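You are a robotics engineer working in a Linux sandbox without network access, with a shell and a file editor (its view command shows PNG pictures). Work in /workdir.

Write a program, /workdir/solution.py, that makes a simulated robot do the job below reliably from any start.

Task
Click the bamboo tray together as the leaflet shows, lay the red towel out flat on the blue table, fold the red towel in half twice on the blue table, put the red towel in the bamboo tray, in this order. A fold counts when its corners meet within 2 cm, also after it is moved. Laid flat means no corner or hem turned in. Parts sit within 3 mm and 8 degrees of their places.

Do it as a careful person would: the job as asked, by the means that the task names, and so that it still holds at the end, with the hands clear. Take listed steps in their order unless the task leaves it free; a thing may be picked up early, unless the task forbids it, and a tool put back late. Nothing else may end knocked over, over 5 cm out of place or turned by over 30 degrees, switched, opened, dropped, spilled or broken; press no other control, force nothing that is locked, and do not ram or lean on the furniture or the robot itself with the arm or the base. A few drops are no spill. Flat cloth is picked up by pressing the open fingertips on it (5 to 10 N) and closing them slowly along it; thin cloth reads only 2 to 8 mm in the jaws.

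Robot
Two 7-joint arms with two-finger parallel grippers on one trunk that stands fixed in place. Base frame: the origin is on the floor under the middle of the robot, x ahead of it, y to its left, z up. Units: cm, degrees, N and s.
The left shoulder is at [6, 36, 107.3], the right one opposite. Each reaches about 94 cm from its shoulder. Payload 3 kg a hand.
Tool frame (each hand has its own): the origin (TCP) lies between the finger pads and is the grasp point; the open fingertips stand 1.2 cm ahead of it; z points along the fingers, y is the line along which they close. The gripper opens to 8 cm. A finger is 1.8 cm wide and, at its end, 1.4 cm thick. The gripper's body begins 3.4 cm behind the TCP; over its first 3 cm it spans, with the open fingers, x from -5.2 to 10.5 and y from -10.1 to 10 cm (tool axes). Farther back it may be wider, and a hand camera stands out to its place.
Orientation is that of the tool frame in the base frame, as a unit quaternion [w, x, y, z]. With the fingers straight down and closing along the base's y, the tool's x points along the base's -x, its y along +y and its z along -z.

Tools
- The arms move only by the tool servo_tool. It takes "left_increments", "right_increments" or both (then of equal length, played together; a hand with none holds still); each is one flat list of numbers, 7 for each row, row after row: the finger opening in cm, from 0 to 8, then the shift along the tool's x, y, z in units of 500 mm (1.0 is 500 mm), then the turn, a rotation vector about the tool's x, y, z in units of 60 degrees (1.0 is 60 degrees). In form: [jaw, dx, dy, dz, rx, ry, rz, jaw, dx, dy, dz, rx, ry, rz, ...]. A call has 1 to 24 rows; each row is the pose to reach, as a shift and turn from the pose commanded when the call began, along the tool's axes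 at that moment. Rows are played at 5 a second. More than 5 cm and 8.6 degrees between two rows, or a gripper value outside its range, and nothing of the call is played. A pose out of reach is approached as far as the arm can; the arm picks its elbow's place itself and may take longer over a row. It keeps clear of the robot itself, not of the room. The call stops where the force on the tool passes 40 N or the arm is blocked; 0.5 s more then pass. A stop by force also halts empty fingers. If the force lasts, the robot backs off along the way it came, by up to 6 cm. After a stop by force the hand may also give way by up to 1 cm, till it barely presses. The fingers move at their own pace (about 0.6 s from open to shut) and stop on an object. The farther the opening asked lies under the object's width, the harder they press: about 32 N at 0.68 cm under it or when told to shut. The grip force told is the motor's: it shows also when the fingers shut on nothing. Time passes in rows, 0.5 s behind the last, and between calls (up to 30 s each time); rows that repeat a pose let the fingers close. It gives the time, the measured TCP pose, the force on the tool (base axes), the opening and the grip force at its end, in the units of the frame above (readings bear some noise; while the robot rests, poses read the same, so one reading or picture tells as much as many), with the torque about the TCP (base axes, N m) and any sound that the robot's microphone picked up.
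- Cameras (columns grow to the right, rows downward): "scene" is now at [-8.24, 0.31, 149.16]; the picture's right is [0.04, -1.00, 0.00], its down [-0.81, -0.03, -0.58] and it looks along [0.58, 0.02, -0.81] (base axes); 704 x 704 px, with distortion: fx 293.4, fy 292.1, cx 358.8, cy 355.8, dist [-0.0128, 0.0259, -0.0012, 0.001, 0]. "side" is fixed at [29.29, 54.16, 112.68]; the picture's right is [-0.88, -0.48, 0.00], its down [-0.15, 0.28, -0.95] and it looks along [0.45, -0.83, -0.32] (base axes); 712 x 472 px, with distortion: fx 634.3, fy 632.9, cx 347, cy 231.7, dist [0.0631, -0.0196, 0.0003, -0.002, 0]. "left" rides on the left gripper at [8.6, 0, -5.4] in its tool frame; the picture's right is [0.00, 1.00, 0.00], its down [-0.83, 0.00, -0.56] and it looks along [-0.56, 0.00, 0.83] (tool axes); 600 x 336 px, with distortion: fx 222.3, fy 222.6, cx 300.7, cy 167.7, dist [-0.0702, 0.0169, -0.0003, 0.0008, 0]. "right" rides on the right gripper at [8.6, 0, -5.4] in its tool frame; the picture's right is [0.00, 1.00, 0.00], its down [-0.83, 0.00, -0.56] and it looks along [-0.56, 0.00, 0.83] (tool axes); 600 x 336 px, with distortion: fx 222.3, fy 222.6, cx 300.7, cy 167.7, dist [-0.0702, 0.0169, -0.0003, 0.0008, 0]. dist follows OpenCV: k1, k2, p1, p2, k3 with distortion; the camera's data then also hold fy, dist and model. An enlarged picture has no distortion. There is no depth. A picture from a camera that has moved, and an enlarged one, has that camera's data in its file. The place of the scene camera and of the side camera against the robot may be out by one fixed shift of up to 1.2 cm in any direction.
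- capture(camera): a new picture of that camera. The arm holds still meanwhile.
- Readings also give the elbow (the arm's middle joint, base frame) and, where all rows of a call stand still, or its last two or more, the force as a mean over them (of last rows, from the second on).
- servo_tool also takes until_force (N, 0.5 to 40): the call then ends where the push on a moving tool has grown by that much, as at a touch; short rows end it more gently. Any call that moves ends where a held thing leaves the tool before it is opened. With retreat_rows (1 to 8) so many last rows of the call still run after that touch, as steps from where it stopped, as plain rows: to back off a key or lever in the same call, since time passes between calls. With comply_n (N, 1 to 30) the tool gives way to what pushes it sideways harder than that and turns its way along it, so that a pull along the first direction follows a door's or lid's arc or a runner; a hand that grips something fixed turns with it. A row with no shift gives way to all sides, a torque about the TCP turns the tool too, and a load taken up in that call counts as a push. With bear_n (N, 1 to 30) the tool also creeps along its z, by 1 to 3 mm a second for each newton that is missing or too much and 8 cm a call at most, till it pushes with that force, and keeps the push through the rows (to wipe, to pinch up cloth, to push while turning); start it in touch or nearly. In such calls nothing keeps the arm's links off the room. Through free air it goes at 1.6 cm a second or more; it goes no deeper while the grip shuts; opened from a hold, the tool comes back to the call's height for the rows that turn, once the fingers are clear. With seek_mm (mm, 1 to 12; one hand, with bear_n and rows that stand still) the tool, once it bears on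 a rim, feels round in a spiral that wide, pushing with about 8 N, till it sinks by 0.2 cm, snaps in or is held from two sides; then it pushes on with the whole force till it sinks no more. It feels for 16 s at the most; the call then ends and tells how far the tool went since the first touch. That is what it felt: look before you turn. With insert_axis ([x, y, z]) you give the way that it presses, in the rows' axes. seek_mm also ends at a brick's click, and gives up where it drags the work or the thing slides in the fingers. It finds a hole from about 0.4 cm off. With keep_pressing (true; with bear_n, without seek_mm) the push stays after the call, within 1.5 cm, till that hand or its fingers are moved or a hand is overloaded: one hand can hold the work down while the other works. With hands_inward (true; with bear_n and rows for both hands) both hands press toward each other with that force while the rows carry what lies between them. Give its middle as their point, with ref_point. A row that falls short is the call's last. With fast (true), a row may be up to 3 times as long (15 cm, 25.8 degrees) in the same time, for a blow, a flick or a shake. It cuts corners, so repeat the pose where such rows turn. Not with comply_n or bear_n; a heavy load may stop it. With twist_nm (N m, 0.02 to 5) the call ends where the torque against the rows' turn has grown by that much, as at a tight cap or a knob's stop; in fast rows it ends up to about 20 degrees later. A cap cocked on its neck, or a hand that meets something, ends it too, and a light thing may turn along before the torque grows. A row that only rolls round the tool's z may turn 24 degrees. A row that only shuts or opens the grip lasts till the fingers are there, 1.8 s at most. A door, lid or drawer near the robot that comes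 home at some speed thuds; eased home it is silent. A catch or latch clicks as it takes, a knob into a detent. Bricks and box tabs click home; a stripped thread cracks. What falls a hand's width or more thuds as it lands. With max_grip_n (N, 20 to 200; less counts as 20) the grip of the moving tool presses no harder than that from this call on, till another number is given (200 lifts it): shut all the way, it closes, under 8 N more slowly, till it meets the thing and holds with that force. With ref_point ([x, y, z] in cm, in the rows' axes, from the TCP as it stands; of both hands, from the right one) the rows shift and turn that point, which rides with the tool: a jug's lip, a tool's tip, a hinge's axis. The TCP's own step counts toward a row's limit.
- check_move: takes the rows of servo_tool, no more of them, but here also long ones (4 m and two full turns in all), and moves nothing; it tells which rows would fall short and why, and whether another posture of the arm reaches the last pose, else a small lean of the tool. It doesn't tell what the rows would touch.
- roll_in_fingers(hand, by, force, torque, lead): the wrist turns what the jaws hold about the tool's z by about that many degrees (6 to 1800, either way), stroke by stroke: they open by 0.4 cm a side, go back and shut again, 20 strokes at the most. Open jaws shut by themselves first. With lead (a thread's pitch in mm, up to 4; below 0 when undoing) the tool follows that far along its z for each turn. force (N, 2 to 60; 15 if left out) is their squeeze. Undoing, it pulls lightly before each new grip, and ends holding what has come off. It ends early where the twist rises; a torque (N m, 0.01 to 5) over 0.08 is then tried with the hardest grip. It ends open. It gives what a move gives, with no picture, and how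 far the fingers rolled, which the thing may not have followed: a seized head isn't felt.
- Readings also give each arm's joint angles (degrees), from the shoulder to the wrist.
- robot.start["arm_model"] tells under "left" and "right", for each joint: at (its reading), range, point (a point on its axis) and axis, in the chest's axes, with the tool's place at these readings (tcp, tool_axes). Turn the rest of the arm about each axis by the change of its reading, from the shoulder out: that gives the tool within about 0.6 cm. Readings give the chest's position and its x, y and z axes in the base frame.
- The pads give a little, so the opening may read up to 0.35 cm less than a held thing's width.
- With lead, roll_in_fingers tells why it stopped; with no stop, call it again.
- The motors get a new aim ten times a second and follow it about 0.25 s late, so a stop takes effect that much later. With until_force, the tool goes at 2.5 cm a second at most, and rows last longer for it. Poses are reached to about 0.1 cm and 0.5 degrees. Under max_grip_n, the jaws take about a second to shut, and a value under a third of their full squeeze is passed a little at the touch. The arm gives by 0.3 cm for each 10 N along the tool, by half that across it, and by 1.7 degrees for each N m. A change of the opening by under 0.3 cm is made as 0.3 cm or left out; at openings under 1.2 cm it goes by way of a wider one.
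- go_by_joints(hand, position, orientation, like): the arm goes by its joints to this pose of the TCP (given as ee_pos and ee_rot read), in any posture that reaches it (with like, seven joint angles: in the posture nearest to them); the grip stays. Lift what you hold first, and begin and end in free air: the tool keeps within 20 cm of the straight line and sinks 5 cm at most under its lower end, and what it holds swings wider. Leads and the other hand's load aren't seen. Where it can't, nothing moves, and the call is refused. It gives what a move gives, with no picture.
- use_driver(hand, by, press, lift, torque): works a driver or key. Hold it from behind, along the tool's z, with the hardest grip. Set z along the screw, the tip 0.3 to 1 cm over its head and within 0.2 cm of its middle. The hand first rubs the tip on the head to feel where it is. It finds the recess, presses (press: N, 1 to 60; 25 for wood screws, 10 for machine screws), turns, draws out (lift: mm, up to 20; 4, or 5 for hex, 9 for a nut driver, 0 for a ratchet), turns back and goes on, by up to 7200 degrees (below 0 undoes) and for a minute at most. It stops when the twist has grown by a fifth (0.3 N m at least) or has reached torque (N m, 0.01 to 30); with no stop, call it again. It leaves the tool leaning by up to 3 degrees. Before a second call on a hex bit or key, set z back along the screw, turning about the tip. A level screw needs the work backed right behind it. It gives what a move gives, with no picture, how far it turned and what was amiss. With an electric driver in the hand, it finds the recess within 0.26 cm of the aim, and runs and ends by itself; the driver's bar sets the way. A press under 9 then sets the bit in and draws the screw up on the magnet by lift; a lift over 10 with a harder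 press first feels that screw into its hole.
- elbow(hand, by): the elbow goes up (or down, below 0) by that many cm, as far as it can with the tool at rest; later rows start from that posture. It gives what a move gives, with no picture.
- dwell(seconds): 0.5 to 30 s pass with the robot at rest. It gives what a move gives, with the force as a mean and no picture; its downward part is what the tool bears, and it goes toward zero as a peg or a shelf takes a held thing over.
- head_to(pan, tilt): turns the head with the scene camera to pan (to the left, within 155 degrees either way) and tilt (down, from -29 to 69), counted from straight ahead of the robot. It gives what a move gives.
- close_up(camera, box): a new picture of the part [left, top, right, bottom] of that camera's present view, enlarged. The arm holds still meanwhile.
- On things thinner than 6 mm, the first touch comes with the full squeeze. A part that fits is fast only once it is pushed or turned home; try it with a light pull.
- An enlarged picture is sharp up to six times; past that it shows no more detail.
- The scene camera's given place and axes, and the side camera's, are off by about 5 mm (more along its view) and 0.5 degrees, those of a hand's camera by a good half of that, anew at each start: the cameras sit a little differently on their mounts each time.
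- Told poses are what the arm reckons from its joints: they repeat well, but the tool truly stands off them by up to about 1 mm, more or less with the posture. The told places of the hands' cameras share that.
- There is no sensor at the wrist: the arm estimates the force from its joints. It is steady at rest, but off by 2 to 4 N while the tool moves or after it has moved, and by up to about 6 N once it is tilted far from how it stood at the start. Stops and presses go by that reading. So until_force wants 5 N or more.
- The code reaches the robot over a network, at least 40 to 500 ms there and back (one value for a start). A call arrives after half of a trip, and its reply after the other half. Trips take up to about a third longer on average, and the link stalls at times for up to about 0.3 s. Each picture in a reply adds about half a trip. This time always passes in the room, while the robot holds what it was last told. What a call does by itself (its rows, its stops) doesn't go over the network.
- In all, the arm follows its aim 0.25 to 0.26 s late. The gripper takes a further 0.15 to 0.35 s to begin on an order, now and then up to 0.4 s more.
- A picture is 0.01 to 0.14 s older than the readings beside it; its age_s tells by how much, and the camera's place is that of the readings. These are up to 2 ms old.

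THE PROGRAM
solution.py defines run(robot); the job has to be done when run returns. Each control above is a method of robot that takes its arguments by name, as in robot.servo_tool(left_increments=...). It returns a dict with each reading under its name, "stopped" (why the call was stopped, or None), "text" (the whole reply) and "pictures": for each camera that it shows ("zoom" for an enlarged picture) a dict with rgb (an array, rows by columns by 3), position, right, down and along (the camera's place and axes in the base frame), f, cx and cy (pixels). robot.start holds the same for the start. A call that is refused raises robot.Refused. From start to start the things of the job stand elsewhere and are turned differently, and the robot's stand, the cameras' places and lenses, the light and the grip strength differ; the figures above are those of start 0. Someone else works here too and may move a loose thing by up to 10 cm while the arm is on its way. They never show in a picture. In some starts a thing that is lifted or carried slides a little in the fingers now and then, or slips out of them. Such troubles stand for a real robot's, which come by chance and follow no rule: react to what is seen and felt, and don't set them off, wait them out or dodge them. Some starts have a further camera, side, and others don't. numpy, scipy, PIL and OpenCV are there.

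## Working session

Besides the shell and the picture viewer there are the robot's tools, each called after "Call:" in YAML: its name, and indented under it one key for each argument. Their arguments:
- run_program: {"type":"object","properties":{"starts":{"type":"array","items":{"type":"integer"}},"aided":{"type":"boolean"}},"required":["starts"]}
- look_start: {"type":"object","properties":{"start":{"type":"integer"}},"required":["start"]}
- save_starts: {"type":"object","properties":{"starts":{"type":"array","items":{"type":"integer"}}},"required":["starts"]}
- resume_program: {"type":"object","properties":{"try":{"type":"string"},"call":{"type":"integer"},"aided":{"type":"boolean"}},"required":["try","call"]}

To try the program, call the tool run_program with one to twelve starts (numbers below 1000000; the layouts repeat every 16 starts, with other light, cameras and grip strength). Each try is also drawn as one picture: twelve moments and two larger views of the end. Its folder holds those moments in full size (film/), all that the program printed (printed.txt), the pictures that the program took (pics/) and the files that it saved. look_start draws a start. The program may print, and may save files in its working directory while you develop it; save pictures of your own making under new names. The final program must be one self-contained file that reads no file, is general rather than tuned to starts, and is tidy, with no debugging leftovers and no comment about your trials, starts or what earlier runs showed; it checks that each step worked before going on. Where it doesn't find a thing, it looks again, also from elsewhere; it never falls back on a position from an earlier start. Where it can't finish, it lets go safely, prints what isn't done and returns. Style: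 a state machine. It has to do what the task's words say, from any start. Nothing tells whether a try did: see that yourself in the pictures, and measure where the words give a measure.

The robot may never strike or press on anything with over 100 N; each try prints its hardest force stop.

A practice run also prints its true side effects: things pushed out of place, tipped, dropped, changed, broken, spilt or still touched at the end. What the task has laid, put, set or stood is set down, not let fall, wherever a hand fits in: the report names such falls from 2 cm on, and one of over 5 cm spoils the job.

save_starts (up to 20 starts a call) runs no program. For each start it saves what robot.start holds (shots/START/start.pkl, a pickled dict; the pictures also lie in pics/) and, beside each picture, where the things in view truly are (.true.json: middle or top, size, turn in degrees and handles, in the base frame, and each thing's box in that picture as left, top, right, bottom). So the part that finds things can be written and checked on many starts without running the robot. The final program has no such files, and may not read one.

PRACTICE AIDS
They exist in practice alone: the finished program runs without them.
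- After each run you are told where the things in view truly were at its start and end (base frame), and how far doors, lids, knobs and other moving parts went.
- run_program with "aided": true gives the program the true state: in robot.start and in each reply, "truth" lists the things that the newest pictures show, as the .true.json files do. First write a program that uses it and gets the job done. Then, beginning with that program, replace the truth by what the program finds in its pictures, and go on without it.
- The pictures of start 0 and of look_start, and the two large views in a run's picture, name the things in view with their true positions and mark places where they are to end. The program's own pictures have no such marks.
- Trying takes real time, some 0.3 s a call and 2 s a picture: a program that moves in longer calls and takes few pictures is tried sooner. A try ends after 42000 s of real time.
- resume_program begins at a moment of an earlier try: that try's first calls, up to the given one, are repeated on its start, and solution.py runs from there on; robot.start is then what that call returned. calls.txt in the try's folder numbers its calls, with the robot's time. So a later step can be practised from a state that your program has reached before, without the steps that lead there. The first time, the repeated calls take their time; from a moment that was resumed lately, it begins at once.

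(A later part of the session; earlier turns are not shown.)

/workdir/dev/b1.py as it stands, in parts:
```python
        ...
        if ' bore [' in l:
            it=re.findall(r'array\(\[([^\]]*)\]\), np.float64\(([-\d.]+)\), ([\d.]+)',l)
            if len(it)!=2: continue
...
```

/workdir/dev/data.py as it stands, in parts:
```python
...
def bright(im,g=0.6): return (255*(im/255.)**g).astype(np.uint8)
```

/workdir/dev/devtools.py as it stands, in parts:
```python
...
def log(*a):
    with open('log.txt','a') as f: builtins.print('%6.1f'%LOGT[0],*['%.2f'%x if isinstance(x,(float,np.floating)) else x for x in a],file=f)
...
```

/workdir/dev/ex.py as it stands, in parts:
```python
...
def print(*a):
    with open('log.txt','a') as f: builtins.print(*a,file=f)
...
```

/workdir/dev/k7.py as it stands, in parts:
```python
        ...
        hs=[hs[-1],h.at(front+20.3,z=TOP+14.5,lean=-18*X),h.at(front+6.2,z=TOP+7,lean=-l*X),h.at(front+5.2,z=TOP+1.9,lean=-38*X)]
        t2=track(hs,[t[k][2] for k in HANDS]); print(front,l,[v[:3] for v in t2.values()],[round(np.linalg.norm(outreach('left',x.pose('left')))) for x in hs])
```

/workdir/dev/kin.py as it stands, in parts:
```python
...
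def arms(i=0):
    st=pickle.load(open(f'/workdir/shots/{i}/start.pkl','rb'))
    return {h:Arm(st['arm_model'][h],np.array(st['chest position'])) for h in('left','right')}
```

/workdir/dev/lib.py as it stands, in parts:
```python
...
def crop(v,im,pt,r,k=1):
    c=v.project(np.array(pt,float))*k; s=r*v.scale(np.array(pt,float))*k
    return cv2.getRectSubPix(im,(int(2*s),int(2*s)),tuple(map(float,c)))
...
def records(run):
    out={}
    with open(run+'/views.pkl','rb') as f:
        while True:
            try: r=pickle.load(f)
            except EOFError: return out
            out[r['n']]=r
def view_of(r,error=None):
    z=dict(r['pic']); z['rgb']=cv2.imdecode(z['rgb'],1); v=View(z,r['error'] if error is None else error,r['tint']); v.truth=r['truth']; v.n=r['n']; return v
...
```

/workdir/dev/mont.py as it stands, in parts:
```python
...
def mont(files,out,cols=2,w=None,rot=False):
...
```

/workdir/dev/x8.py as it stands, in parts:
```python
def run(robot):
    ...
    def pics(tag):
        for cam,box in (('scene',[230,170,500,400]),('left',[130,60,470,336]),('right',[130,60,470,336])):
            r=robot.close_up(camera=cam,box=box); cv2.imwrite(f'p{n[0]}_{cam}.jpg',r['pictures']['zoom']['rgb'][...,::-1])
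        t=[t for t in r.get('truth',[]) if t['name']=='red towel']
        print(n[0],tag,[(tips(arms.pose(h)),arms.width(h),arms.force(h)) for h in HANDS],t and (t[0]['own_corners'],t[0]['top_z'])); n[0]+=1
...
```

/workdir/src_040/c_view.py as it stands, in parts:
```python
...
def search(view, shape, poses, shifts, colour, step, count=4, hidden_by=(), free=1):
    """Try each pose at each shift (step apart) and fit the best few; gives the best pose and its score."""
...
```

Call:
run_program:
  starts: [392,376]
  aided: true

```text
start 392: the program ran to its end; ended at 106 s after 90 calls; force stops 1, the hardest at 50 N; side effects: none; picture: runs/043_start392/film.png
truly, at the start (base frame, cm): bamboo tray middle [63.9, -47.9, 75.7], turned -11.0 degrees; back board middle [70.4, -18.9, 76.6], turned -84.0 degrees; name block middle [79.3, -24.4, 76.1], turned 34.0 degrees; black side rail middle [43.3, -19.7, 74.8], turned 38.0 degrees; black side rail middle [61.4, -16.2, 74.8], turned 142.0 degrees; red towel middle [60.0, 10.6, 74.1], its own corners [[48.7, -18.4, 74.1], [82.8, -10.1, 74.1], [71.3, 38.5, 74.1], [36.8, 30.2, 74.1]], 100% lying open; blue table top [71.5, -15.0, 74.0], turned -90.0 degrees; bamboo tray top [63.9, -47.9, 74.6], turned -11.0 degrees
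truly, at the end (base frame, cm): bamboo tray middle [63.9, -47.9, 75.7], turned -11.0 degrees; back board middle [70.4, -18.9, 76.6], turned -84.0 degrees; name block middle [79.3, -24.4, 76.1], turned 34.0 degrees; black side rail middle [43.3, -19.7, 74.8], turned 38.0 degrees; black side rail middle [61.4, -16.2, 74.8], turned 142.0 degrees; red towel middle [60.0, 10.6, 74.1], its own corners [[48.7, -18.4, 74.1], [82.8, -10.1, 74.1], [71.3, 38.5, 74.1], [36.8, 30.2, 74.1]], 100% lying open; blue table top [71.5, -15.0, 74.0], turned -90.0 degrees; bamboo tray top [63.9, -47.9, 74.6], turned -11.0 degrees

start 376: the program ran to its end; ended at 120 s after 84 calls; force stops 2, the hardest at 62 N; side effects: none; picture: runs/043_start376/film.png
truly, at the start (base frame, cm): bamboo tray middle [63.9, -48.0, 75.7], turned -11.0 degrees; back board middle [70.4, -19.0, 76.6], turned -84.0 degrees; name block middle [79.3, -24.4, 76.1], turned 34.0 degrees; black side rail middle [43.3, -19.8, 74.8], turned 38.0 degrees; black side rail middle [61.4, -16.3, 74.8], turned 142.0 degrees; red towel middle [60.0, 10.5, 74.1], its own corners [[48.7, -18.4, 74.1], [82.8, -10.2, 74.1], [71.3, 38.5, 74.1], [36.9, 30.1, 74.1]], 100% lying open; blue table top [71.5, -15.0, 74.0], turned -90.0 degrees; bamboo tray top [63.9, -48.0, 74.6], turned -11.0 degrees; leaflet middle [95.4, -20.0, 87.3], turned -90.0 degrees
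truly, at the end (base frame, cm): bamboo tray middle [63.9, -48.0, 75.7], turned -11.0 degrees; back board middle [70.4, -19.0, 76.6], turned -84.0 degrees; name block middle [79.3, -24.4, 76.1], turned 34.0 degrees; black side rail middle [43.3, -19.8, 74.8], turned 38.0 degrees; black side rail middle [61.4, -16.3, 74.8], turned 142.0 degrees; red towel middle [59.9, 10.5, 74.1], its own corners [[48.7, -18.4, 74.1], [82.8, -10.1, 74.1], [71.1, 38.5, 74.1], [36.6, 29.9, 74.1]], 100% lying open; blue table top [71.5, -15.0, 74.0], turned -90.0 degrees; bamboo tray top [63.9, -48.0, 74.6], turned -11.0 degrees
```

```bash
cd /workdir && grep -h -e "--- r" runs/043_start*/log.txt | cut -c1-230; grep -h "its limit" runs/043*/log.txt | cut -c1-150 | head -5; grep -h -E "side effects|hardest" runs/03*/printed.txt | head -3; grep -H "passed its limit" runs/02[2-9]*/log.txt runs/03[0-3]*/log.txt | grep "  ! " | sed 's/.*runs.//; s/log.txt//; s/the force on the tool passed its limit//; s/(the readings.*//' | cut -c1-140
```

```text
  10.8 --- r 43 lean 20 [24.3] sd 0.00 [55, 28, -31, 142, 86, 32, -143] 
  18.0 --- r 43 lean -20 [8.3 8.2 8.2 8.2 8.2 8.1 8.2] sd 0.05 [46, 26, -19, 141, -22, 26, -41] 
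  31.1 --- r 43 lean 10 [16.8 12.8 15.9  6.4 20.1  7.   8.4] sd 4.96 [38, 25, -10, 143, 63, 15, -123] 
  44.0 --- r 43 lean -10 [ 9.7  3.1 20.8  4.4  3.   3.4 26.2] sd 8.87 [44, 25, -18, 145, -6, 16, -58] 
  57.2 --- r 43 lean 0 [ 7.1 17.8  7.5  8.1 14.9  5.9 32.5] sd 8.83 [38, 25, -11, 146, 26, 10, -87] 
  70.8 --- r 39.50 lean 20 [5.9 2.8] sd 1.55 [56, 25, -31, 147, 90, 30, -148] stopped in row 1 (left hand): the force on the tool passed its limit at 62 N (the readings are from after the stop); the commanded pose is now the measu
  78.9 --- r 39.50 lean -20 [9.3 9.3 9.3 9.3 9.3 9.3 9.4] sd 0.03 [35, 22, -9, 146, -35, 25, -30] 
  92.0 --- r 39.50 lean 10 [ 9.7  5.6  9.1 15.3 10.9  5.5  3.4] sd 3.73 [32, 22, -3, 149, 67, 11, -127] 
 105.2 --- r 39.50 lean -10 [10.1  3.5 11.2  3.2 12.   4.1  6.3] sd 3.54 [34, 22, -11, 150, -22, 14, -45] 
 118.6 --- r 39.50 lean 0 [3.5] sd 0.00 [27, 22, -3, 153, 12, 5, -78] stopped in row 3 (left hand): the force on the tool passed its limit at 48 N (the readings are from after the stop); the commanded pose is now the measured one
   9.6 --- r 43 lean 20 [ 2.8  6.2 18.5  2.5 19.4  5.4  3.6] sd 6.82 [64, 32, -40, 142, 88, 36, -143] 
  20.7 --- r 43 lean -20 [7.5 7.4 7.4 7.5 7.3 7.5 7.4] sd 0.07 [55, 28, -26, 141, -12, 24, -48] 
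  31.6 --- r 43 lean 10 [9.1 9.  9.  8.9 9.  9.2 9.1] sd 0.09 [48, 26, -19, 143, 68, 18, -125] 
  42.5 --- r 43 lean -10 [11.1  7.5 11.   3.3  4.4  7.9  6.9] sd 2.75 [49, 26, -22, 145, 3, 16, -64] 
  53.5 --- r 43 lean 0 [ 3. 28.] sd 12.50 [44, 26, -15, 146, 35, 12, -94] 
  61.3 --- r 39.50 lean 20 [0.8] sd 0.00 [69, 30, -43, 147, 92, 37, -147] stopped in row 3 (left hand): the force on the tool passed its limit at 50 N (the readings are from after the stop); the commanded pose is now the measured 
  67.9 --- r 39.50 lean -20 [4.8 4.4 7.1 7.7 4.1 4.9 8.2] sd 1.59 [52, 24, -23, 147, -22, 22, -39] 
  79.0 --- r 39.50 lean 10 [ 5.7  6.4  8.1 12.3 11.8 10.   5.9] sd 2.58 [50, 24, -20, 148, 76, 17, -132] 
  90.2 --- r 39.50 lean -10 [5.  5.3 5.6 5.6 5.7 5.8 5.6] sd 0.25 [44, 23, -19, 151, -9, 12, -54] 
 101.1 --- r 39.50 lean 0 [7.1 6.4 6.4 6.4 6.4 6.5 6.6] sd 0.24 [40, 23, -10, 152, 33, 7, -93] 
  70.8 --- r 39.50 lean 20 [5.9 2.8] sd 1.55 [56, 25, -31, 147, 90, 30, -148] stopped in row 1 (left hand): the force on the tool passed its limit at 
 118.6      ! {} ['stopped in row 3 (left hand): the force on the tool passed its limit at 48 N (the readings are from after the '] [] 
 118.6 --- r 39.50 lean 0 [3.5] sd 0.00 [27, 22, -3, 153, 12, 5, -78] stopped in row 3 (left hand): the force on the tool passed its limit at 48 N (th
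  61.3      ! {} ['stopped in row 3 (left hand): the force on the tool passed its limit at 50 N (the readings are from after the '] [] 
  61.3 --- r 39.50 lean 20 [0.8] sd 0.00 [69, 30, -43, 147, 92, 37, -147] stopped in row 3 (left hand): the force on the tool passed its limit at 50 N
022_start15/: 719.8      ! {'fast': True} ['stopped in row 3 (left hand):  at 55 N 
022_start4/: 523.7      ! {} ['stopped in row 6 (right hand):  at 50 N 
022_start4/: 527.9      ! {'fast': True} ['stopped in row 4 (right hand):  at 61 N 
022_start5/: 471.8      ! {} ['stopped in row 8 (left hand):  at 40 N 
022_start5/: 531.6      ! {} ['stopped in row 8 (right hand):  at 47 N 
022_start5/: 595.5      ! {} ['stopped in row 7 (right hand):  at 55 N 
022_start5/: 649.8      ! {} ['right hand out of reach, approached as far as the arm can: row 6 (row 6: the arm would meet the other arm; sh
022_start5/: 651.7      ! {} ['stopped in row 7 (right hand):  at 107 N 
022_start6/: 479.2      ! {} ['stopped in row 8 (right hand):  at 51 N 
022_start6/: 713.3      ! {} ['stopped in row 7 (right hand):  at 74 N 
022_start8/: 531.5      ! {} ['stopped in row 1 (left hand):  at 60 N 
024_start249/: 600.4      ! {} ['stopped in row 1 (left hand):  at 40 N 
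027_start264/: 407.3      ! {} ['stopped in row 1 (left hand):  at 45 N 
027_start264/: 413.5      ! {} ['stopped in row 1 (left hand):  at 44 N 
027_start266/: 637.1      ! {} ['the left forearm leant on something, up to 24 N', 'stopped in row 4 (right hand):  at 40 N 
030_start280/: 321.4      ! {} ['heard: snap', 'stopped in row 7 (right hand):  at 42 N 
032_start289/: 321.9      ! {} ['stopped in row 7 (left hand):  at 48 N 
032_start289/: 376.6      ! {} ['stopped in row 3 (right hand):  at 57 N 
032_start292/: 522.5      ! {} ['stopped in row 2 (left hand):  at 67 N 
032_start293/: 537.3      ! {'until_force': 25} ['stopped in row 3 (left hand):  at 54 N 
032_start296/: 302.6      ! {'until_force': 25} ['stopped in row 4 (left hand):  at 50 N 
032_start296/: 305.1      ! {} ['stopped in row 10 (left hand):  at 69 N 
032_start297/: 455.3      ! {} ['stopped in row 9 (left hand):  at 43 N 
033_start310/: 577.8      ! {} ['stopped in row 3 (left hand):  at 61 N 
033_start310/: 587.0      ! {} ['stopped in row 3 (left hand):  at 50 N 
```

```bash
cd /workdir/dev && cat > b2.py <<'E'
import re,glob,numpy as np,kin
np.set_printoptions(precision=1,suppress=True,linewidth=200)
A=kin.arms()['left']; out=[]
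for f in glob.glob('/workdir/runs/043_*/log.txt'):
    for l in open(f):
        m=re.search(r'--- r ([\d.]+) lean (-?\d+) \[(.*?)\] sd ([\d.]+) (\[.*?\])(.*)',l)
        if m:
            q=np.radians(eval(m.group(5))); p,R,P,Ax=A.fk(q); p=p+1.2*R[:,2]
            J=np.cross(Ax,p-P)
            sd=float(m.group(4)); bad='STOP' if m.group(6).strip() else 'osc' if sd>1 or float(m.group(3).split()[0])>20 else 'ok'
            out.append((float(m.group(1)),int(m.group(2)),bad,sd,J[:,2],np.degrees(q),np.degrees(np.arccos(abs(Ax[4,2])))))
for o in sorted(out,key=lambda o:o[:2]): print(*o)
for q in ([-4,18,-1,157,4,15,2],[-2,19,1,161,18,0,-9],[12,37,21,123,-31,25,45],[7,29,23,142,-44,16,71]):
    p,R,P,Ax=A.fk(np.radians(q)); print(q,np.cross(Ax,p+1.2*R[:,2]-P)[:,2])
E
python3 b2.py
```

```text
39.5 -20 ok 0.03 [ -0.  -38.8  -3.1 -20.1  -0.2  -2.1   0. ] [ 35.  22.  -9. 146. -35.  25. -30.] 12.686825291428223
39.5 -20 osc 1.59 [ -0.  -34.6  -7.8 -19.3  -0.   -2.6   0. ] [ 52.  24. -23. 147. -22.  22. -39.] 14.04900040982308
39.5 -10 osc 3.54 [ -0.  -38.6  -3.  -20.1   0.4  -5.7   0. ] [ 34.  22. -11. 150. -22.  14. -45.] 9.306667074413934
39.5 -10 ok 0.25 [ -0.  -36.3  -6.  -19.7   0.6  -6.4   0. ] [ 44.  23. -19. 151.  -9.  12. -54.] 10.196290877065973
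39.5 0 STOP 0.0 [ -0.  -39.6  -1.5 -20.2   0.   -8.9   0. ] [ 27.  22.  -3. 153.  12.   5. -78.] 5.14680661216079
39.5 0 ok 0.24 [ -0.  -37.4  -4.6 -18.9   0.   -8.6  -0. ] [ 40.  23. -10. 152.  33.   7. -93.] 6.579715029316398
39.5 10 osc 3.73 [ -0.  -38.7  -2.5 -19.5  -0.6  -6.2  -0. ] [  32.   22.   -3.  149.   67.   11. -127.] 9.091916697522409
39.5 10 osc 2.58 [ -0.  -34.4  -7.5 -18.4  -0.2  -6.1  -0. ] [  50.   24.  -20.  148.   76.   17. -132.] 12.237183659243767
39.5 20 STOP 1.55 [ -0.  -32.8  -9.4 -19.6   0.6  -1.9  -0. ] [  56.   25.  -31.  147.   90.   30. -148.] 16.78433229309942
39.5 20 STOP 0.0 [ -0.  -26.9 -14.4 -17.9   1.1  -1.9  -0. ] [  69.   30.  -43.  147.   92.   37. -147.] 22.26131746725041
43.0 -20 ok 0.05 [ -0.  -39.   -7.7 -21.5  -0.4  -2.4   0. ] [ 46.  26. -19. 141. -22.  26. -41.] 16.391071252149512
43.0 -20 ok 0.07 [ -0.  -36.4 -11.  -21.2  -0.2  -3.4   0. ] [ 55.  28. -26. 141. -12.  24. -48.] 17.872833358161486
43.0 -10 osc 8.87 [ -0.  -39.8  -6.7 -22.2   0.4  -6.5   0. ] [ 44.  25. -18. 145.  -6.  16. -58.] 13.355275204637772
43.0 -10 osc 2.75 [ -0.  -38.   -8.7 -21.6   0.4  -6.8   0. ] [ 49.  26. -22. 145.   3.  16. -64.] 14.212898569351617
43.0 0 osc 8.83 [ -0.  -41.7  -5.2 -22.4   0.   -9.    0. ] [ 38.  25. -11. 146.  26.  10. -87.] 10.467471283795303
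43.0 0 osc 12.5 [ -0.  -39.2  -6.9 -20.7   0.   -8.4  -0. ] [ 44.  26. -15. 146.  35.  12. -94.] 10.910158587197799
43.0 10 osc 4.96 [ -0.  -41.9  -4.9 -22.5  -0.4  -6.6  -0. ] [  38.   25.  -10.  143.   63.   15. -123.] 13.017773480103699
43.0 10 ok 0.09 [ -0.  -38.8  -8.1 -21.6  -0.2  -6.5  -0. ] [  48.   26.  -19.  143.   68.   18. -125.] 14.699825861974386
43.0 20 osc 0.0 [ -0.  -35.9 -11.  -21.5   0.9  -2.1  -0. ] [  55.   28.  -31.  142.   86.   32. -143.] 19.346018986784586
43.0 20 osc 6.82 [ -0.  -30.9 -15.5 -19.8   1.1  -2.7  -0. ] [  64.   32.  -40.  142.   88.   36. -143.] 23.336339615297284
[-4, 18, -1, 157, 4, 15, 2] [  0.  -34.   -0.3 -16.4  -0.   -4.9   0. ]
[-2, 19, 1, 161, 18, 0, -9] [  0.  -34.8  -0.6 -16.6  -0.   -8.8  -0. ]
[12, 37, 21, 123, -31, 25, 45] [ -0.  -50.3  13.5 -29.   -0.   -8.8  -0. ]
[7, 29, 23, 142, -44, 16, 71] [ -0.  -37.7  11.  -21.2  -0.   -8.6   0. ]
```

```bash
cd /workdir && grep -h "TROUBLE" runs/03[5-9]*/log.txt runs/040*/log.txt | sed 's/^ *[0-9.]* //' | cut -c1-90 | sort | uniq -c | sort -rn; echo; grep -A4 -E "== (fold_again|stow|lay_out)" runs/03[89]*/log.txt runs/040*/log.txt | grep "joints" | sed 's/.*start\([0-9]*\).log.txt-/\1/' | awk 'NR%2==1' | sed "s/! joints \[\] \[\] //; s/('left', //; s/('right', //" | awk '$0 ~ /\[(2[0-9]|3[0-3])\./' | cut -c1-170 | head -40
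```

```text
     24 TROUBLE what the hand held has slipped out of it
     13 TROUBLE the hands do not get through with the towel
      9 TROUBLE the rail is not in sight
      5 TROUBLE the block has not gone down into its slot
      3 TROUBLE the left hand does not reach the part
      2 TROUBLE the towel does not come up in the fingers
      2 TROUBLE the fingers do not get down round the rail
      1 TROUBLE the right arm finds no posture: it found no way there; nothing moved
      1 TROUBLE the rail is not squarely in the fingers
      1 TROUBLE the hand does not get down to the tray
      1 TROUBLE the board has not gone down into its slot
      1 TROUBLE a hand was stopped on its way: stopped in row 13 (right hand): the force on the to

353 334.0      [[28.39, 9.94, 86.91], [50, -9, 3, 166, -93, 29, 51]), [28.41, -10.42, 86.86], [-18, -34, 105, 174, 46, -6, -46])]
353 419.8      [[28.43, 9.9, 86.9], [46, -9, 7, 166, -93, 28, 50]), [28.42, -10.4, 86.91], [32, -10, 20, 167, -94, 25, 51])]
356 343.0      [[32.79, 12.96, 87.18], [29, -8, 18, 166, -110, 31, 62]), [32.81, -7.39, 87.17], [22, -3, 32, 159, -100, 34, 58])]
356 441.6      [[32.79, 13.19, 87.18], [28, -9, 19, 166, -110, 31, 62]), [32.85, -7.19, 87.16], [-30, -48, 93, 168, -33, -10, 16])]
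356 518.6      [[32.76, 14.21, 87.19], [33, -10, 13, 168, -112, 31, 62]), [32.76, -6.07, 87.07], [92, -1, -37, 158, -99, 37, 56])]
359 401.7      [[32.62, 12.62, 87.13], [34, -8, 13, 166, -109, 32, 61]), [32.69, -7.69, 87.13], [-29, -49, 93, 168, -34, -11, 18])]
359 504.8      [[32.67, 13.08, 87.18], [28, -9, 20, 166, -110, 31, 62]), [32.69, -7.32, 87.2], [-28, -48, 95, 169, -24, -10, 10])]
359 589.0      [[32.61, 14.29, 87.12], [37, -10, 8, 168, -112, 32, 62]), [32.61, -6.09, 87.14], [-32, -45, 89, 160, -70, -5, 48])]
369 341.7      [[28.12, 10.09, 86.92], [50, -10, 3, 167, -93, 28, 50]), [28.11, -10.31, 86.97], [-16, -35, 105, 174, 48, -4, -47])]
369 432.5      [[28.15, 10.84, 86.91], [50, -10, 2, 168, -94, 28, 51]), [28.22, -9.5, 86.96], [22, -10, 32, 166, -90, 24, 50])]
372 357.2      [[32.98, 12.81, 87.14], [31, -8, 16, 166, -110, 31, 62]), [33.03, -7.58, 87.19], [-32, -26, 86, 158, -97, 12, 64])]
372 457.8      [[32.95, 13.57, 87.14], [32, -9, 14, 167, -111, 31, 61]), [32.94, -6.7, 87.22], [-30, -48, 93, 166, -36, -9, 19])]
372 545.6      [[33.02, 15.15, 87.17], [30, -10, 14, 168, -114, 30, 63]), [32.99, -5.21, 87.12], [-25, 1, 81, 156, -98, 37, 56])]
373 424.4      [[32.94, 13.86, 87.09], [30, -9, 16, 167, -112, 31, 63]), [32.91, -6.6, 87.1], [-30, -48, 92, 166, -42, -10, 24])]
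373 511.8      [[33.01, 14.26, 87.16], [31, -10, 14, 167, -112, 30, 62]), [32.94, -6.13, 87.07], [96, -1, -41, 158, -99, 37, 57])]
375 363.1      [[33.13, 12.62, 87.19], [34, -8, 14, 165, -109, 32, 61]), [33.13, -7.71, 87.18], [29, -3, 24, 159, -102, 34, 58])]
375 457.5      [[33.06, 13.79, 87.17], [32, -9, 13, 167, -112, 31, 62]), [33.11, -6.56, 87.12], [-31, -48, 92, 165, -42, -10, 23])]
375 540.0      [[33.1, 14.53, 87.24], [36, -10, 8, 168, -113, 31, 62]), [33.1, -5.79, 87.14], [-34, -34, 90, 156, -89, 6, 61])]
376 448.6      [[32.84, 13.93, 87.11], [34, -9, 12, 167, -112, 31, 62]), [32.87, -6.48, 87.15], [-31, -48, 90, 163, -58, -9, 37])]
376 537.0      [[32.88, 14.07, 87.16], [35, -9, 10, 167, -112, 31, 62]), [32.87, -6.32, 87.18], [-33, -44, 89, 159, -77, -4, 53])]
385 308.6      [[28.22, 9.69, 86.9], [51, -9, 3, 166, -92, 29, 50]), [28.25, -10.61, 86.94], [-17, -35, 106, 173, 51, -4, -50])]
385 394.0      [[28.23, 10.04, 86.91], [50, -9, 3, 167, -93, 28, 51]), [28.28, -10.29, 86.99], [31, -10, 22, 167, -92, 25, 50])]
388 331.2      [[32.94, 12.55, 87.2], [36, -8, 11, 166, -109, 32, 61]), [32.95, -7.73, 87.14], [-33, -28, 87, 158, -96, 10, 64])]
388 427.4      [[32.93, 13.54, 87.13], [31, -9, 15, 166, -112, 31, 62]), [33.03, -6.84, 87.16], [-30, -48, 94, 167, -33, -9, 16])]
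388 457.1      [[32.99, 13.57, 87.19], [32, -9, 14, 166, -111, 31, 62]), [33.04, -6.87, 87.12], [21, -2, 34, 158, -100, 35, 58])]
388 534.2      [[32.97, 15.22, 87.16], [31, -10, 13, 168, -114, 30, 62]), [32.93, -5.13, 87.09], [-7, 1, 63, 156, -99, 37, 56])]
392 375.5      [[32.91, 13.47, 87.11], [26, -9, 20, 166, -111, 30, 62]), [32.85, -6.95, 87.12], [25, -2, 30, 159, -100, 35, 57])]
392 450.1      [[32.88, 13.36, 87.15], [27, -9, 20, 166, -111, 30, 62]), [32.91, -7.03, 87.15], [23, -2, 31, 159, -100, 35, 57])]
```

```bash
cd /workdir && grep -h -E "swung|  home" runs/03[89]*/log.txt runs/040*/log.txt | wc -l; for f in runs/03[4-9]*/log.txt runs/040*/log.txt; do grep -H -B7 "has not gone down" $f | grep -E "held|slid|swung|home|TROUBLE" | sed 's/.*start\([0-9]*\).log.txt-*:*/\1/' | cut -c1-210; done; echo; grep -h -E "slid |swung|  home" runs/040_start38[5-7]/log.txt | cut -c1-150
```

```text
154
345 143.5   held 24 0.86 [-0.03  0.04  0.27  0.  ] before err [0.16 0.02 0.32] yaw -0.5 tilt 0/0.2 after err [0.19 0.06 0.05] yaw -0.5 tilt 0/0.2
345 150.9   slid [-0.16  0.04 -0.03  0.04 -0.31 -0.3 ] [-4.1  4.   4.1]
345 152.8   swung [ 0.87  0.01 -1.65 -0.   -5.59 -0.06] [-2.5  0.2  1.5]
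345 154.5   home [ 0.93  0.03 -1.92 -0.   -5.75 -0.22] [-5.9 -1.1 13.3]
345 154.5 TROUBLE the block has not gone down into its slot
355 166.0   held 27 0.85 [-0.06  0.01  0.03  0.07] before err [0.19 0.01 0.11] yaw -0.3 tilt 0/0.4 after err [0.24 0.02 0.08] yaw -0.3 tilt 0/0.5
355 173.1   slid [ 0.01 -0.04 -0.07 -0.21 -0.19  0.13] [-1.2  3.4  2.4]
355 176.4   swung [ 0.43  0.01 -0.36  0.07 -0.02  0.05] [-2.1 -1.1 10.3]
355 178.1   home [ 0.52  0.05 -0.64  0.15 -0.1   0.05] [-3.  -0.9 12. ]
355 178.1 TROUBLE the block has not gone down into its slot
358 116.9   held 19 0.79 [-0.04  0.03  0.08  0.02] before err [ 0.22 -0.08  0.02] yaw 0.2 tilt 1/0.2 after err [ 0.26 -0.05 -0.06] yaw 0.2 tilt 1/0.1
358 123.6   slid [-0.03  0.06 -0.01 -0.12 -0.05  0.01] [-1.   3.2  2.1]
358 127.0   swung [ 0.46 -0.03 -0.69  0.    0.18  0.22] [-1.4 -1.   1.3]
358 128.5   home [ 0.56 -0.02 -0.99  0.01  0.34  0.47] [-6.2 -0.1 12. ]
358 128.5 TROUBLE the block has not gone down into its slot
384 128.6   held 19 0.87 [-0.02 -0.   -0.05  0.02] before err [-0.1  -0.03 -0.04] yaw -0.2 tilt 1/0.3 after err [-0.12 -0.02  0.01] yaw -0.2 tilt 1/0.3
384 136.2   slid [-0.07  0.    0.   -0.09 -0.04  0.3 ] [ 0.   3.2 -1.2]
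384 139.6   swung [ 0.5  -0.   -0.68 -0.16  0.04 -0.18] [ 1.7  1.6 -0.3]
384 141.3   home [ 0.58  0.03 -0.98 -0.07  0.11 -0.27] [-2.   0.  13.1]
384 141.3 TROUBLE the block has not gone down into its slot
384 198.7   held 27 0.71 [ 0.47  0.03 -1.82  1.31] before err [ 0.7   0.01 -1.85] yaw -0.4 tilt 0/0.5 after err [ 0.19  0.03 -0.03] yaw -0.4 tilt 0/1.1
384 206.0   slid [ 0.02 -0.04  0.01  0.22  0.23  0.23] [-0.1 -3.1  0.8]
384 209.1   swung [-0.51  0.03 -0.85 -0.05 -0.15 -0.11] [ 0.2  1.8 -0.1]
384 210.9   home [-0.62  0.07 -1.14 -0.02  0.01 -0.02] [-2.8  2.7 11.2]
384 210.9 TROUBLE the block has not gone down into its slot
394  62.5   held 11 0.76 [-0.18 -0.16 -0.07  0.15] before err [ 0.14  0.21 -0.07] yaw 0.3 tilt 0/0.2 after err [0.32 0.05 0.  ] yaw 0.3 tilt 0/0.1
394  69.8   slid [-0.02  0.01 -0.03 -0.2   0.05  0.22] [ 0.4 -0.5 -1.2]
394  71.8   swung [ 0.66  0.03 -1.6   0.15 -2.73 -0.15] [ 0.3 -1.6  1.5]
394  73.6   home [ 0.77  0.08 -1.01  0.16 -2.61 -0.03] [1.1 1.5 4.7]
394  73.6 TROUBLE the board has not gone down into its slot

  61.8   slid [ 0.02 -0.01 -0.07  0.18 -0.04 -0.2 ] [0.5 1.2 0.3]
  65.0   swung [ 0.32  0.05  0.   -0.16  0.02  0.1 ] [ 0.4 -0.1  2.9]
  66.7   home [ 0.37  0.06  0.09 -0.16  0.59  0.1 ] [-3.   1.6  9.6]
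 107.4   slid [ 0.02 -0.05 -0.01 -0.05 -0.37  0.02] [1.6 1.8 2.2]
 110.6   swung [ 0.37 -0.02 -0.05  0.18  0.11  0.08] [0.4 0.2 0.7]
 112.2   home [ 0.47 -0.    0.03  0.21  0.27  0.17] [-2.4 -0.5 11.3]
  72.0   slid [-0.07  0.   -0.02  0.2  -0.06  0.01] [2.7 1.9 1.4]
  75.5   swung [ 0.43  0.02 -0.01 -0.18 -0.1  -0.13] [0.9 0.2 1.5]
  77.4   home [ 0.48  0.01 -0.07 -0.07 -0.07 -0.27] [-3.6 -0.7 14.7]
 127.0   slid [-0.12  0.05 -0.11 -0.23 -0.1   0.25] [2.  1.8 1.8]
 130.7   swung [ 0.49 -0.05  0.09  0.25 -0.05 -0.07] [ 1.1 -0.1  1.9]
 132.8   home [ 0.47 -0.02  0.03  0.22  0.06 -0.07] [-0.3  1.3 11.9]
  80.0   slid [-0.13 -0.    0.05  0.17  0.23 -0.06] [-0.7  2.4 -1.4]
  83.3   swung [ 0.46  0.05 -0.08 -0.02 -0.27  0.01] [1.1 0.5 1. ]
  84.9   home [ 0.56  0.05 -0.05 -0.16 -0.09  0.01] [-1.2 -0.4  9.2]
 125.7   slid [-0.03 -0.   -0.04  0.15  0.24  0.16] [-1.4  1.2  0.6]
 128.9   swung [ 0.38 -0.01 -0.   -0.07  0.05 -0.13] [0.1 0.4 0.3]
 130.6   home [ 0.44  0.04  0.05 -0.03  0.53 -0.13] [-1.9  0.5 10.8]
```

```bash
cd /workdir && for s in 040_start384; do awk '/== find_parts 3/{p=1} p' runs/$s/log.txt | grep -v -E "tray in view|effort|grasp" | sed 's/array//g; s/np.float64//g' | cut -c1-190 | head -60; done; for d in runs/03[3-9]_start*; do n=${d##*start}; if [ $((n % 16)) = 0 ] && [ -f $d/log.txt ]; then echo $d; awk '/== find_parts 3/{p=1} /== clear_table/{p=0} p' $d/log.txt | grep -E "==|seen [0-9]|close|near|red|TROUBLE" | grep -v -E "tray_near|align|insert|stand" | sed 's/array//g; s/np.float64//g' | cut -c1-150 | head -14; fi; done
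```

```text
 342.2 == find_parts 3 0
 345.1   seen 41 rail 0.76 [ 75.14 -17.05  75.  ] True err [ 0.57 -0.1  -2.48] yaw 21.7 tilt 94/94.0
 345.1   seen 44 rail 1.27 [ 74.97 -17.04  75.  ] True err [ 0.75 -0.1  -2.48] yaw 21.7 tilt 94/94.0
 345.1 == draw_tray_near 3 0
 345.1 == pick 3 0
 354.9   close 45 0.55 [-0.64  0.   -0.07] err [ 0.18 -0.1  -2.44] yaw 22.7 tilt 94/94.0
 354.9   near 45 ((0.74), ([ 77.08, -11.23,  75.  ]), np.True_, 'err [ 0.1   0.06 -0.19] yaw -0.6 tilt 94/94.0')
 354.9 == find_parts 3 0
 358.9   seen 47 rail 0.78 [ 75.15 -17.06  75.  ] True err [ 0.56 -0.1  -2.48] yaw 21.7 tilt 94/94.0
 358.9   seen 50 rail 1.27 [ 74.97 -17.04  75.  ] True err [ 0.74 -0.1  -2.48] yaw 21.7 tilt 94/94.0
 358.9 == draw_tray_near 3 0
 358.9 == pick 3 0
 368.5   close 51 0.55 [-0.53  0.   -0.06] err [ 0.27 -0.1  -2.46] yaw 22.5 tilt 94/94.0
 368.5   near 51 ((0.73), ([ 77.12, -11.23,  75.  ]), np.True_, 'err [ 0.12  0.06 -0.21] yaw -0.7 tilt 94/94.0')
 380.2   gripped 1.25 40.90 [ 0.1 -0.2  2.7]
 381.8 == stand_up 3 0
 399.2   left holds 1.50 [ 4.2 -1.4 -0.3] [-4.   0.3  6.2]
 401.1      ! {} ['stopped in row 1 (left hand): the held thing left the tool; the commanded pose is now the measured one'] [] 
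 401.1 TROUBLE what the hand held has slipped out of it
 401.1 == recover 3 0
 401.1 == find_again 3 0
 409.7   near 53 ((1.0), ([58.45,  0.41, 74.  ]), np.False_, 'err [ 1.3   0.08 -0.75] yaw 0.5 tilt 174/0.0')
 409.7 == pick 3 0
 414.8   close 54 0.61 [-1.22 -0.35  0.9 ] err [ 0.08 -0.27 -0.75] yaw 1.4 tilt 174/0.0
 414.8   near 54 ((0.5), ([59.42,  0.67, 74.  ]), np.False_, 'err [ 2.28 -0.28 -0.75] yaw 5.4 tilt 174/0.0')
 414.8 == draw_towel_aside 3 0
 424.7      ! joints [] [] [('left', [35.07, 50.02, 108.11], [-20, -42, -5, 155, -4, 67, -22]), ('right', [35.01, -49.98, 107.97], [-26, -42, 0, 156, 0, 67, -26])]
 424.7   towel 55 0.60 [40.08 14.02 43.86 34.14] [ 3.12 27.56  7.88  0.75] 5.48
 424.7    seen [ 54.74  32.5   52.24  -7.5   65.24 -12.75  87.99  24.75] true [55.9, -16.5, 74.1, 54.9, -2.8, 74.2, 88.2, 24.4, 74.1, 54.1, 32.6, 74.1] 78.80 0.61
 431.5     down [((0.22), (4.2))] 
 435.3     bore [(([63.65, 40.91, 74.21]), (4.3), 1.31)]
 436.4 == find_parts 3 0
 439.2   seen 57 rail 0.78 [59.81 10.99 74.  ] False err [ 2.21  0.36 -0.65] yaw -0.2 tilt 176/0.0
 439.2   red 0.13
 439.2   seen 60 rail 0.93 [58.17 10.42 74.  ] False err [ 0.47  0.3  -0.65] yaw -1.2 tilt 176/0.0
 439.2   red 0.18
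 439.2 == draw_towel_aside 3 0
 439.2   towel 61 0.62 [44.3  11.52 47.12 34.37] [ 3.25 25.69 11.06  1.31] 4.18
 439.2    seen [54.24 43.25 52.24 -1.   63.49 -3.5  87.99 36.75] true [53.5, -6.1, 74.1, 55.0, 7.7, 74.2, 88.3, 36.4, 74.1, 54.0, 43.7, 74.1] 78.20 0.63
 451.1     down [((0.21), (2.8))] 
 454.8     bore [(([63.57, 47.17, 74.18]), (3.2), 1.25)]
 456.0 == find_parts 3 0
 458.8   seen 66 rail 0.97 [59.68 17.15 74.  ] False err [ 1.76  0.33 -0.65] yaw -0.5 tilt 176/0.0
 458.8   red 0.14
 458.8 == draw_towel_aside 3 0
 458.8   towel 67 0.61 [45.02 11.14 46.99 34.37] [ 1.12 23.44 11.88  1.56] 4.05
 458.8    seen [54.24 49.75 52.74  4.75 63.74  3.   87.99 43.25] true [53.8, 0.2, 74.1, 55.3, 14.1, 74.2, 88.3, 43.2, 74.1, 54.0, 50.0, 74.1] 78.10 0.62
 458.8 TROUBLE the rail is not in sight
 458.8 == recover 3 0
 458.8 == find_parts 3 0
 458.8   seen 72 rail 0.99 [59.67 17.14 74.  ] False err [ 1.75  0.33 -0.65] yaw -0.5 tilt 176/0.0
 458.8   red 0.13
 458.8 == draw_towel_aside 3 0
 458.8   towel 73 0.61 [45.02 11.14 46.99 34.37] [ 1.12 23.44 11.94  1.5 ] 4.05
 458.8    seen [54.24 49.75 52.74  4.75 63.74  3.   87.99 43.25] true [53.8, 0.2, 74.1, 55.3, 14.1, 74.2, 88.3, 43.2, 74.1, 54.0, 50.0, 74.1] 78.10 0.62
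 458.8 TROUBLE the rail is not in sight
 458.8 == recover 3 0
 458.8 == find_parts 3 0
 458.8   seen 78 rail 0.98 [59.66 17.14 74.  ] False err [ 1.74  0.33 -0.65] yaw -0.4 tilt 176/0.0
 458.8   red 0.14
runs/033_start304
 248.6 == find_parts 3 0
 252.5   seen 28 rail 0.92 [ 74.37 -13.89  74.  ] False err [1.63 1.13 0.95] yaw 22.0 tilt 94/0.0
 252.5   seen 31 rail 0.72 [83.29 -2.43 74.  ] False err [10.98 -6.39  0.95] yaw -67.3 tilt 94/0.0
 252.5   red 0.53
 252.5 == draw_towel_aside 3 0
 273.1 == find_parts 3 0
 276.1   seen 34 rail 1.23 [ 76.94 -11.05  75.  ] True err [-0.1   0.06 -0.29] yaw -0.4 tilt 94/94.0
 276.1 == pick 3 0
 284.3   close 35 1.24 [ 0.    0.   -0.02] err [-0.09  0.06 -0.25] yaw -0.1 tilt 94/94.0
runs/036_start320
runs/038_start352
 213.9 == find_parts 3 0
 216.7   seen 28 rail 0.88 [ 72.52 -13.81  74.  ] False err [3.49 1.23 0.95] yaw 21.9 tilt 94/0.0
 216.7   seen 31 rail 0.70 [82.93 -2.47 74.  ] False err [10.91 -6.04  0.95] yaw -67.3 tilt 94/0.0
 216.7 == draw_towel_aside 3 0
 233.2 == find_parts 3 0
 235.9   seen 34 rail 1.12 [ 76.71 -11.11  75.  ] True err [-0.27  0.07 -0.13] yaw -0.2 tilt 94/94.0
 235.9 == pick 3 0
 242.9   close 35 1.08 [ 0.31 -0.    0.  ] err [ 0.03  0.06 -0.18] yaw -0.3 tilt 94/94.0
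 286.6      ! {} ['stopped in row 6 (right hand): the held thing left the tool; the commanded pose is now the measured one'] [] 
 286.6 TROUBLE what the hand held has slipped out of it
 286.6 == recover 3 0
 286.6 == find_again 3 0
 293.8   near 38 ((1.1), ([ 68.66, -42.71,  74.6 ]), np.False_, 'err [0.01 0.12 0.05] yaw 0.6 tilt 0/0.0')
 293.8 == pick 3 0
```

```bash
cd /workdir && cat src/c_view.py | sed -n 95,208p; cat dev/flat.py dev/lib.py | cut -c1-200
```

```text
            lighter = cv2.morphologyEx(self.light, cv2.MORPH_TOPHAT, disc(4))
            thin = ramp(lighter, 0.15, 0.35) * ramp(blur(self.red + self.yellow, 3), 0.45, 0.3)
            self.strokes = ramp(blur(thin, 2), 0.05, 0.35)
        return self.strokes

    def outline(self, shape, pose, camera=None, hidden_by=()):
        """The visible edge points of a shape (in its own frame), their pixels, outward normals and weights."""
        camera = self.camera if camera is None else camera
        shown, weight = shape.seen_from(carry(inverse(pose), spot(camera)))
        points = shape.points[shown]
        world = carry(pose, points)
        uv = self.project(world, camera)
        ahead, out = (self.project(carry(pose, points + 0.01 * way[shown]), camera) - uv
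                      for way in (shape.tangents, shape.one + shape.other))
        normals = ahead[:, ::-1] * [1, -1] / (np.linalg.norm(ahead, axis=1, keepdims=True) + 1e-9)
        normals[np.sum(normals * out, 1) < 0] *= -1
        keep = np.all((uv > 3) & (uv < np.array(self.rgb.shape[1::-1]) - 4), 1)
        for other, other_pose in hidden_by:
            for prism in other.prisms:
                keep &= ~prism.hides(carry(inverse(other_pose), world), carry(inverse(other_pose), spot(camera)))
        return points[keep], uv[keep], normals[keep], weight[keep]

    def edges_near(self, uv, normals, reach):
        """Offset along each normal to the likeliest edge within reach, and that edge's clearness (0 to 1)."""
        steps = np.arange(-np.ceil(reach) - 1.5, np.ceil(reach) + 1.6, 0.5)
        line = uv[:, None] + normals[:, None] * steps[:, None]
        profile = 0
        for side in (-1.5, 0, 1.5):
            at = (line + side * normals[:, None, ::-1] * [1, -1]).astype(np.float32)
            profile = profile + cv2.remap(self.rgb, at, None, cv2.INTER_LINEAR, borderMode=cv2.BORDER_REPLICATE) / 3
        rise = profile[:, 3:] + profile[:, 2:-1] - profile[:, 1:-2] - profile[:, :-3]
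        grey = rise.mean(2, keepdims=True)
        size = np.sqrt(grey[..., 0] ** 2 + 4 * ((rise - grey) ** 2).mean(2)) / (profile.mean((1, 2))[:, None] + 10)
        offsets = steps[2:-1] - 0.25
        before, here, after = size[:, :-2], size[:, 1:-1], size[:, 2:]
        merit = (here >= before) * (here > after) * here * np.exp(-0.7 * (offsets[1:-1] / reach) ** 2)
        best = np.arange(len(uv)), merit.argmax(1)
        fine = 0.25 * (after - before)[best] / np.maximum((2 * here - before - after)[best], 1e-9)
        return offsets[1:-1][best[1]] + np.clip(fine, -0.25, 0.25), ramp(here[best], 0.05, 0.25) * (merit[best] > 0)


def fit(model, spread, reaches=(6, 4, 2.5, 2)):
    """Adjust numbers, each with its prior spread, till outlines lie on the pictures' edges.

    model(numbers) lists (view, camera, shape, pose, hidden_by). Gives the numbers and, for each
    item, the share of its outline that lies on an edge.
    """
    numbers = np.zeros(len(spread))
    for reach in (*reaches, None):
        marks = []
        for view, camera, shape, pose, hidden_by in model(numbers):
            points, uv, normals, weight = view.outline(shape, pose, camera, hidden_by)
            offset, clear = view.edges_near(uv, normals, reach or 2) if len(uv) else (weight, weight)
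            marks.append((points, uv + normals * offset[:, None], normals, weight, offset, clear))
        if reach is None:
            return numbers, [np.sum(weight * clear * np.exp(-(offset / 1.5) ** 2)) / (weight.sum() + 3)
                             for *_, weight, offset, clear in marks]

        def misfit(trial):
            parts = [trial / spread]
            for (view, camera, _, pose, _), (points, goal, normals, weight, _, clear) in zip(model(trial), marks):
                miss = np.sum((view.project(carry(pose, points), camera) - goal) * normals, 1) / (0.3 * reach)
                parts.append(np.sign(miss) * np.sqrt(weight * clear * np.log1p(miss ** 2)))
            return np.concatenate(parts)

        numbers = least_squares(misfit, numbers, x_scale=spread, max_nfev=8).x


def slid(pose, numbers):
    """A pose shifted on the table and turned about the vertical through it."""
    return placed(turn(Z, numbers[2]) @ pose, spot(pose) + [numbers[0], numbers[1], 0])


def settle(view, shape, pose, reach=0.5, hidden_by=()):
    """Fit a thing that rests on the table to one view."""
    wide = max(3.0, reach * view.scale(spot(pose)))
    numbers, _ = fit(lambda n: [(view, view.camera, shape, slid(pose, n), hidden_by)],
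                              np.array([1.0, 1.0, 8.0]), (wide, (wide + 2) / 2, 2.5, 2))
    return slid(pose, numbers)


def likeness(view, shape, pose, shifts, grain, colour, band, hidden_by=()):
    """For each shift of the pose: edges along the outline, the colour within it, and none just outside."""
    points, _, normals, weight = view.outline(shape, pose, hidden_by=hidden_by)
    uv = view.project(carry(pose, points) + shifts[:, None])
    expected = weight * (normals[:, 0] - 1j * normals[:, 1]) ** 2 / (weight.sum() + 3)
    outer = weight == 1
    step = sample(colour, (uv - band * normals)[:, outer]) - sample(colour, (uv + band * normals)[:, outer])
    within = sample(colour, view.project(carry(pose, shape.core) + shifts[:, None]))
    score = (sample(grain, uv) @ expected).real + 0.4 * step.sum(1) / (outer.sum() + 3) + 0.4 * within.mean(1)
    if shape.letters is not None:
        eye = unit(carry(inverse(pose), spot(view.camera)))
        text, blank = (sample(view.lettering(), view.project(carry(pose, strip * [1, np.sign(eye[1]), 1])
                                                             + shifts[:, None])).mean(1) for strip in shape.letters)
        score += 0.6 * ramp(abs(eye[1]), 0.1, 0.35) * (text - blank - 0.4)
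    return score


def search(view, shape, poses, shifts, colour, step, count=4, hidden_by=(), free=1):
    """Try each pose at each shift (step apart) and fit the best few; gives the best pose and its score."""
    band = max(1.5, step * view.scale(spot(poses[0]) + shifts.mean(0)))
    grain, tried, fitted = view.grain(band / 2) * free, [], []
    for pose in poses:
        middle = shift(*shifts.mean(0)) @ pose
        score = likeness(view, shape, middle, shifts - shifts.mean(0), grain, colour, band, hidden_by)
        tried.append((score.max(), shift(*shifts[score.argmax()]) @ pose))
    starts = []
    for _, pose in sorted(tried, key=lambda item: -item[0]):
        if len(starts) < count and all(np.any(apart(pose, other) > [2 * step, 12]) for other in starts):
            starts.append(pose)
            pose = settle(view, shape, pose, step, hidden_by)
            score = likeness(view, shape, pose, np.zeros((1, 3)), view.grain(1) * free, colour, 3, hidden_by)
            fitted.append((pose, score[0]))
    return max(fitted, key=lambda item: item[1])
"""flat.py RUN start:n,n ... : rectified scene views of the towel (x up, y left), hand views as they are"""
from lib import *
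a=sys.argv[2:]; w=460;c=4
if '-w' in a: k=a.index('-w'); w=int(a[k+1]); del a[k:k+2]
if '-c' in a: k=a.index('-c'); c=int(a[k+1]); del a[k:k+2]
ims=[]
for x in a:
    s,x=x.split(':'); R=records(f'/workdir/runs/{sys.argv[1]}_start{s}')
    for n in x.split(','):
        r=R[int(n)]; im=bright(cv2.imdecode(r['pic']['rgb'],1)[...,::-1],.7).copy()
        t=[t for t in r['truth'] if t['name']=='red towel']
        if r['camera']=='scene' and t and t[0]['top_z']<90 and abs(r['pose']['left'][1,3]-50)<2:
            v=view_of(r); C=np.array(t[0]['own_corners']); m=(C.max(0)+C.min(0))/2 if np.ptp(C,axis=0).max()>8 else np.array(t[0]['centre'])
            P=grid(m[0]+np.linspace(23,-23,414),m[1]+np.linspace(31,-31,558),[74.2]).reshape(414,558,3)
            im=cv2.remap(im,v.project(P).astype(np.float32),None,cv2.INTER_CUBIC)
            for k,q in enumerate(C): cv2.putText(im,str(k),(int((m[1]+31-q[1])*9)-4,int((m[0]+23-q[0])*9)+4),0,.45,(0,255,0),1)
        elif r['camera']=='scene': im=im[int(im.shape[0]*.2):int(im.shape[0]*.94)]
        cv2.putText(im,f'{s}:{n}',(4,18),0,.6,(0,255,255),2); ims.append(im)
mont(ims,'/workdir/dev/m.png',c,w)
import glob,sys,os
sys.path.insert(0,'/workdir/dev')
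for _f in sorted(glob.glob('/workdir/src/[a-y]_*.py')): exec(compile(open(_f).read(),_f,'exec'))
from data import *
from mont import mont
def thing(T,name): return [t for t in T if t['name']==name and ('centre' in t or name=='blue table')]
NAMES={'board':'back board','block':'name block','rail':'black side rail'}
np.set_printoptions(precision=2,suppress=True,linewidth=200)
def draw(v,items,k=1,g=0.7):
    im=cv2.resize(bright(v.rgb[...,::-1],g),None,fx=k,fy=k,interpolation=cv2.INTER_CUBIC)
    for sh,pose in items:
        _,uv,_,w=v.outline(sh,pose)
        for p,ww in zip(uv,w): cv2.circle(im,tuple(np.round(((p+.5)*k-.5)*16).astype(int)),12,(0,255,0) if ww>.9 else (0,200,255),-1,cv2.LINE_AA,4)
    return im
def crop(v,im,pt,r,k=1):
    c=v.project(np.array(pt,float))*k; s=r*v.scale(np.array(pt,float))*k
    return cv2.getRectSubPix(im,(int(2*s),int(2*s)),tuple(map(float,c)))
import pickle
def lastrun(start=None):
    return sorted(glob.glob('/workdir/runs/*_start%s'%('*' if start is None else start)))[-1]
def records(run):
    out={}
    with open(run+'/views.pkl','rb') as f:
        while True:
            try: r=pickle.load(f)
            except EOFError: return out
            out[r['n']]=r
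def view_of(r,error=None):
    z=dict(r['pic']); z['rgb']=cv2.imdecode(z['rgb'],1); v=View(z,r['error'] if error is None else error,r['tint']); v.truth=r['truth']; v.n=r['n']; return v
def log(*a): print(*['%.2f'%x if isinstance(x,(float,np.floating)) else x for x in a])
exec(open('/workdir/dev/devtools.py').read().split('DEVNAMES')[0].join(['','']) if 0 else 'DEVNAMES'+open('/workdir/dev/devtools.py').read().split('DEVNAMES',1)[1])
def held_records(run):
    H={}
    with open(run+'/held.pkl','rb') as f:
        while True:
            try: h=pickle.load(f); H[h[0]]=h
            except EOFError: return H
class FakeArms:
    def __init__(s,r): s.r=r
    def pose(s,h): return s.r['pose'][h]
    def width(s,h): return s.r['width'][h]
```

```bash
cd /workdir/dev && cat > b3.py <<'E'
from lib import *
R=records('/workdir/runs/040_start384'); ims=[]
for n in (41,44,45,51,53,54,57,66):
    v=view_of(R[n]); t=[t for t in v.truth if t['name']=='black side rail' and 'centre' in t]
    t=max(t,key=lambda t:t['centre'][1]); im=cv2.resize(bright(v.rgb[...,::-1],.7),None,fx=2,fy=2,interpolation=cv2.INTER_CUBIC)
    c=crop(v,im,t['centre'],13,2); cv2.putText(c,str(n),(4,28),0,1,(0,255,255),2); ims.append(c)
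mont(ims,'/workdir/dev/m.png',4,400)
E
python3 b3.py; grep -n "rail" ../src/b_shapes.py | head; sed -n 1,108p ../src/b_shapes.py | grep -n -A14 "SHAPES =" 
```

```text
107:    "rail": Shape([box((-7.35, 7.35), (-0.7, 0.7), (2.5, 3.5)), post(-6, 0, 0.8, (0, 2.55)), post(6, 0, 0.8, (0, 2.55))]),
103:SHAPES = {
104-    "board": Shape([rounded_board(14, 1.2, 5.2, 1.5)]),
105-    "block": Shape([box((-4, 4), (-0.6, 0.6), (0, 4.2))],
106-                   letters=[grid(np.linspace(-3, 3, 13), [0.6], z) for z in ((2.75, 3.35), (0.8, 1.6))]),
107-    "rail": Shape([box((-7.35, 7.35), (-0.7, 0.7), (2.5, 3.5)), post(-6, 0, 0.8, (0, 2.55)), post(6, 0, 0.8, (0, 2.55))]),
108-}
```

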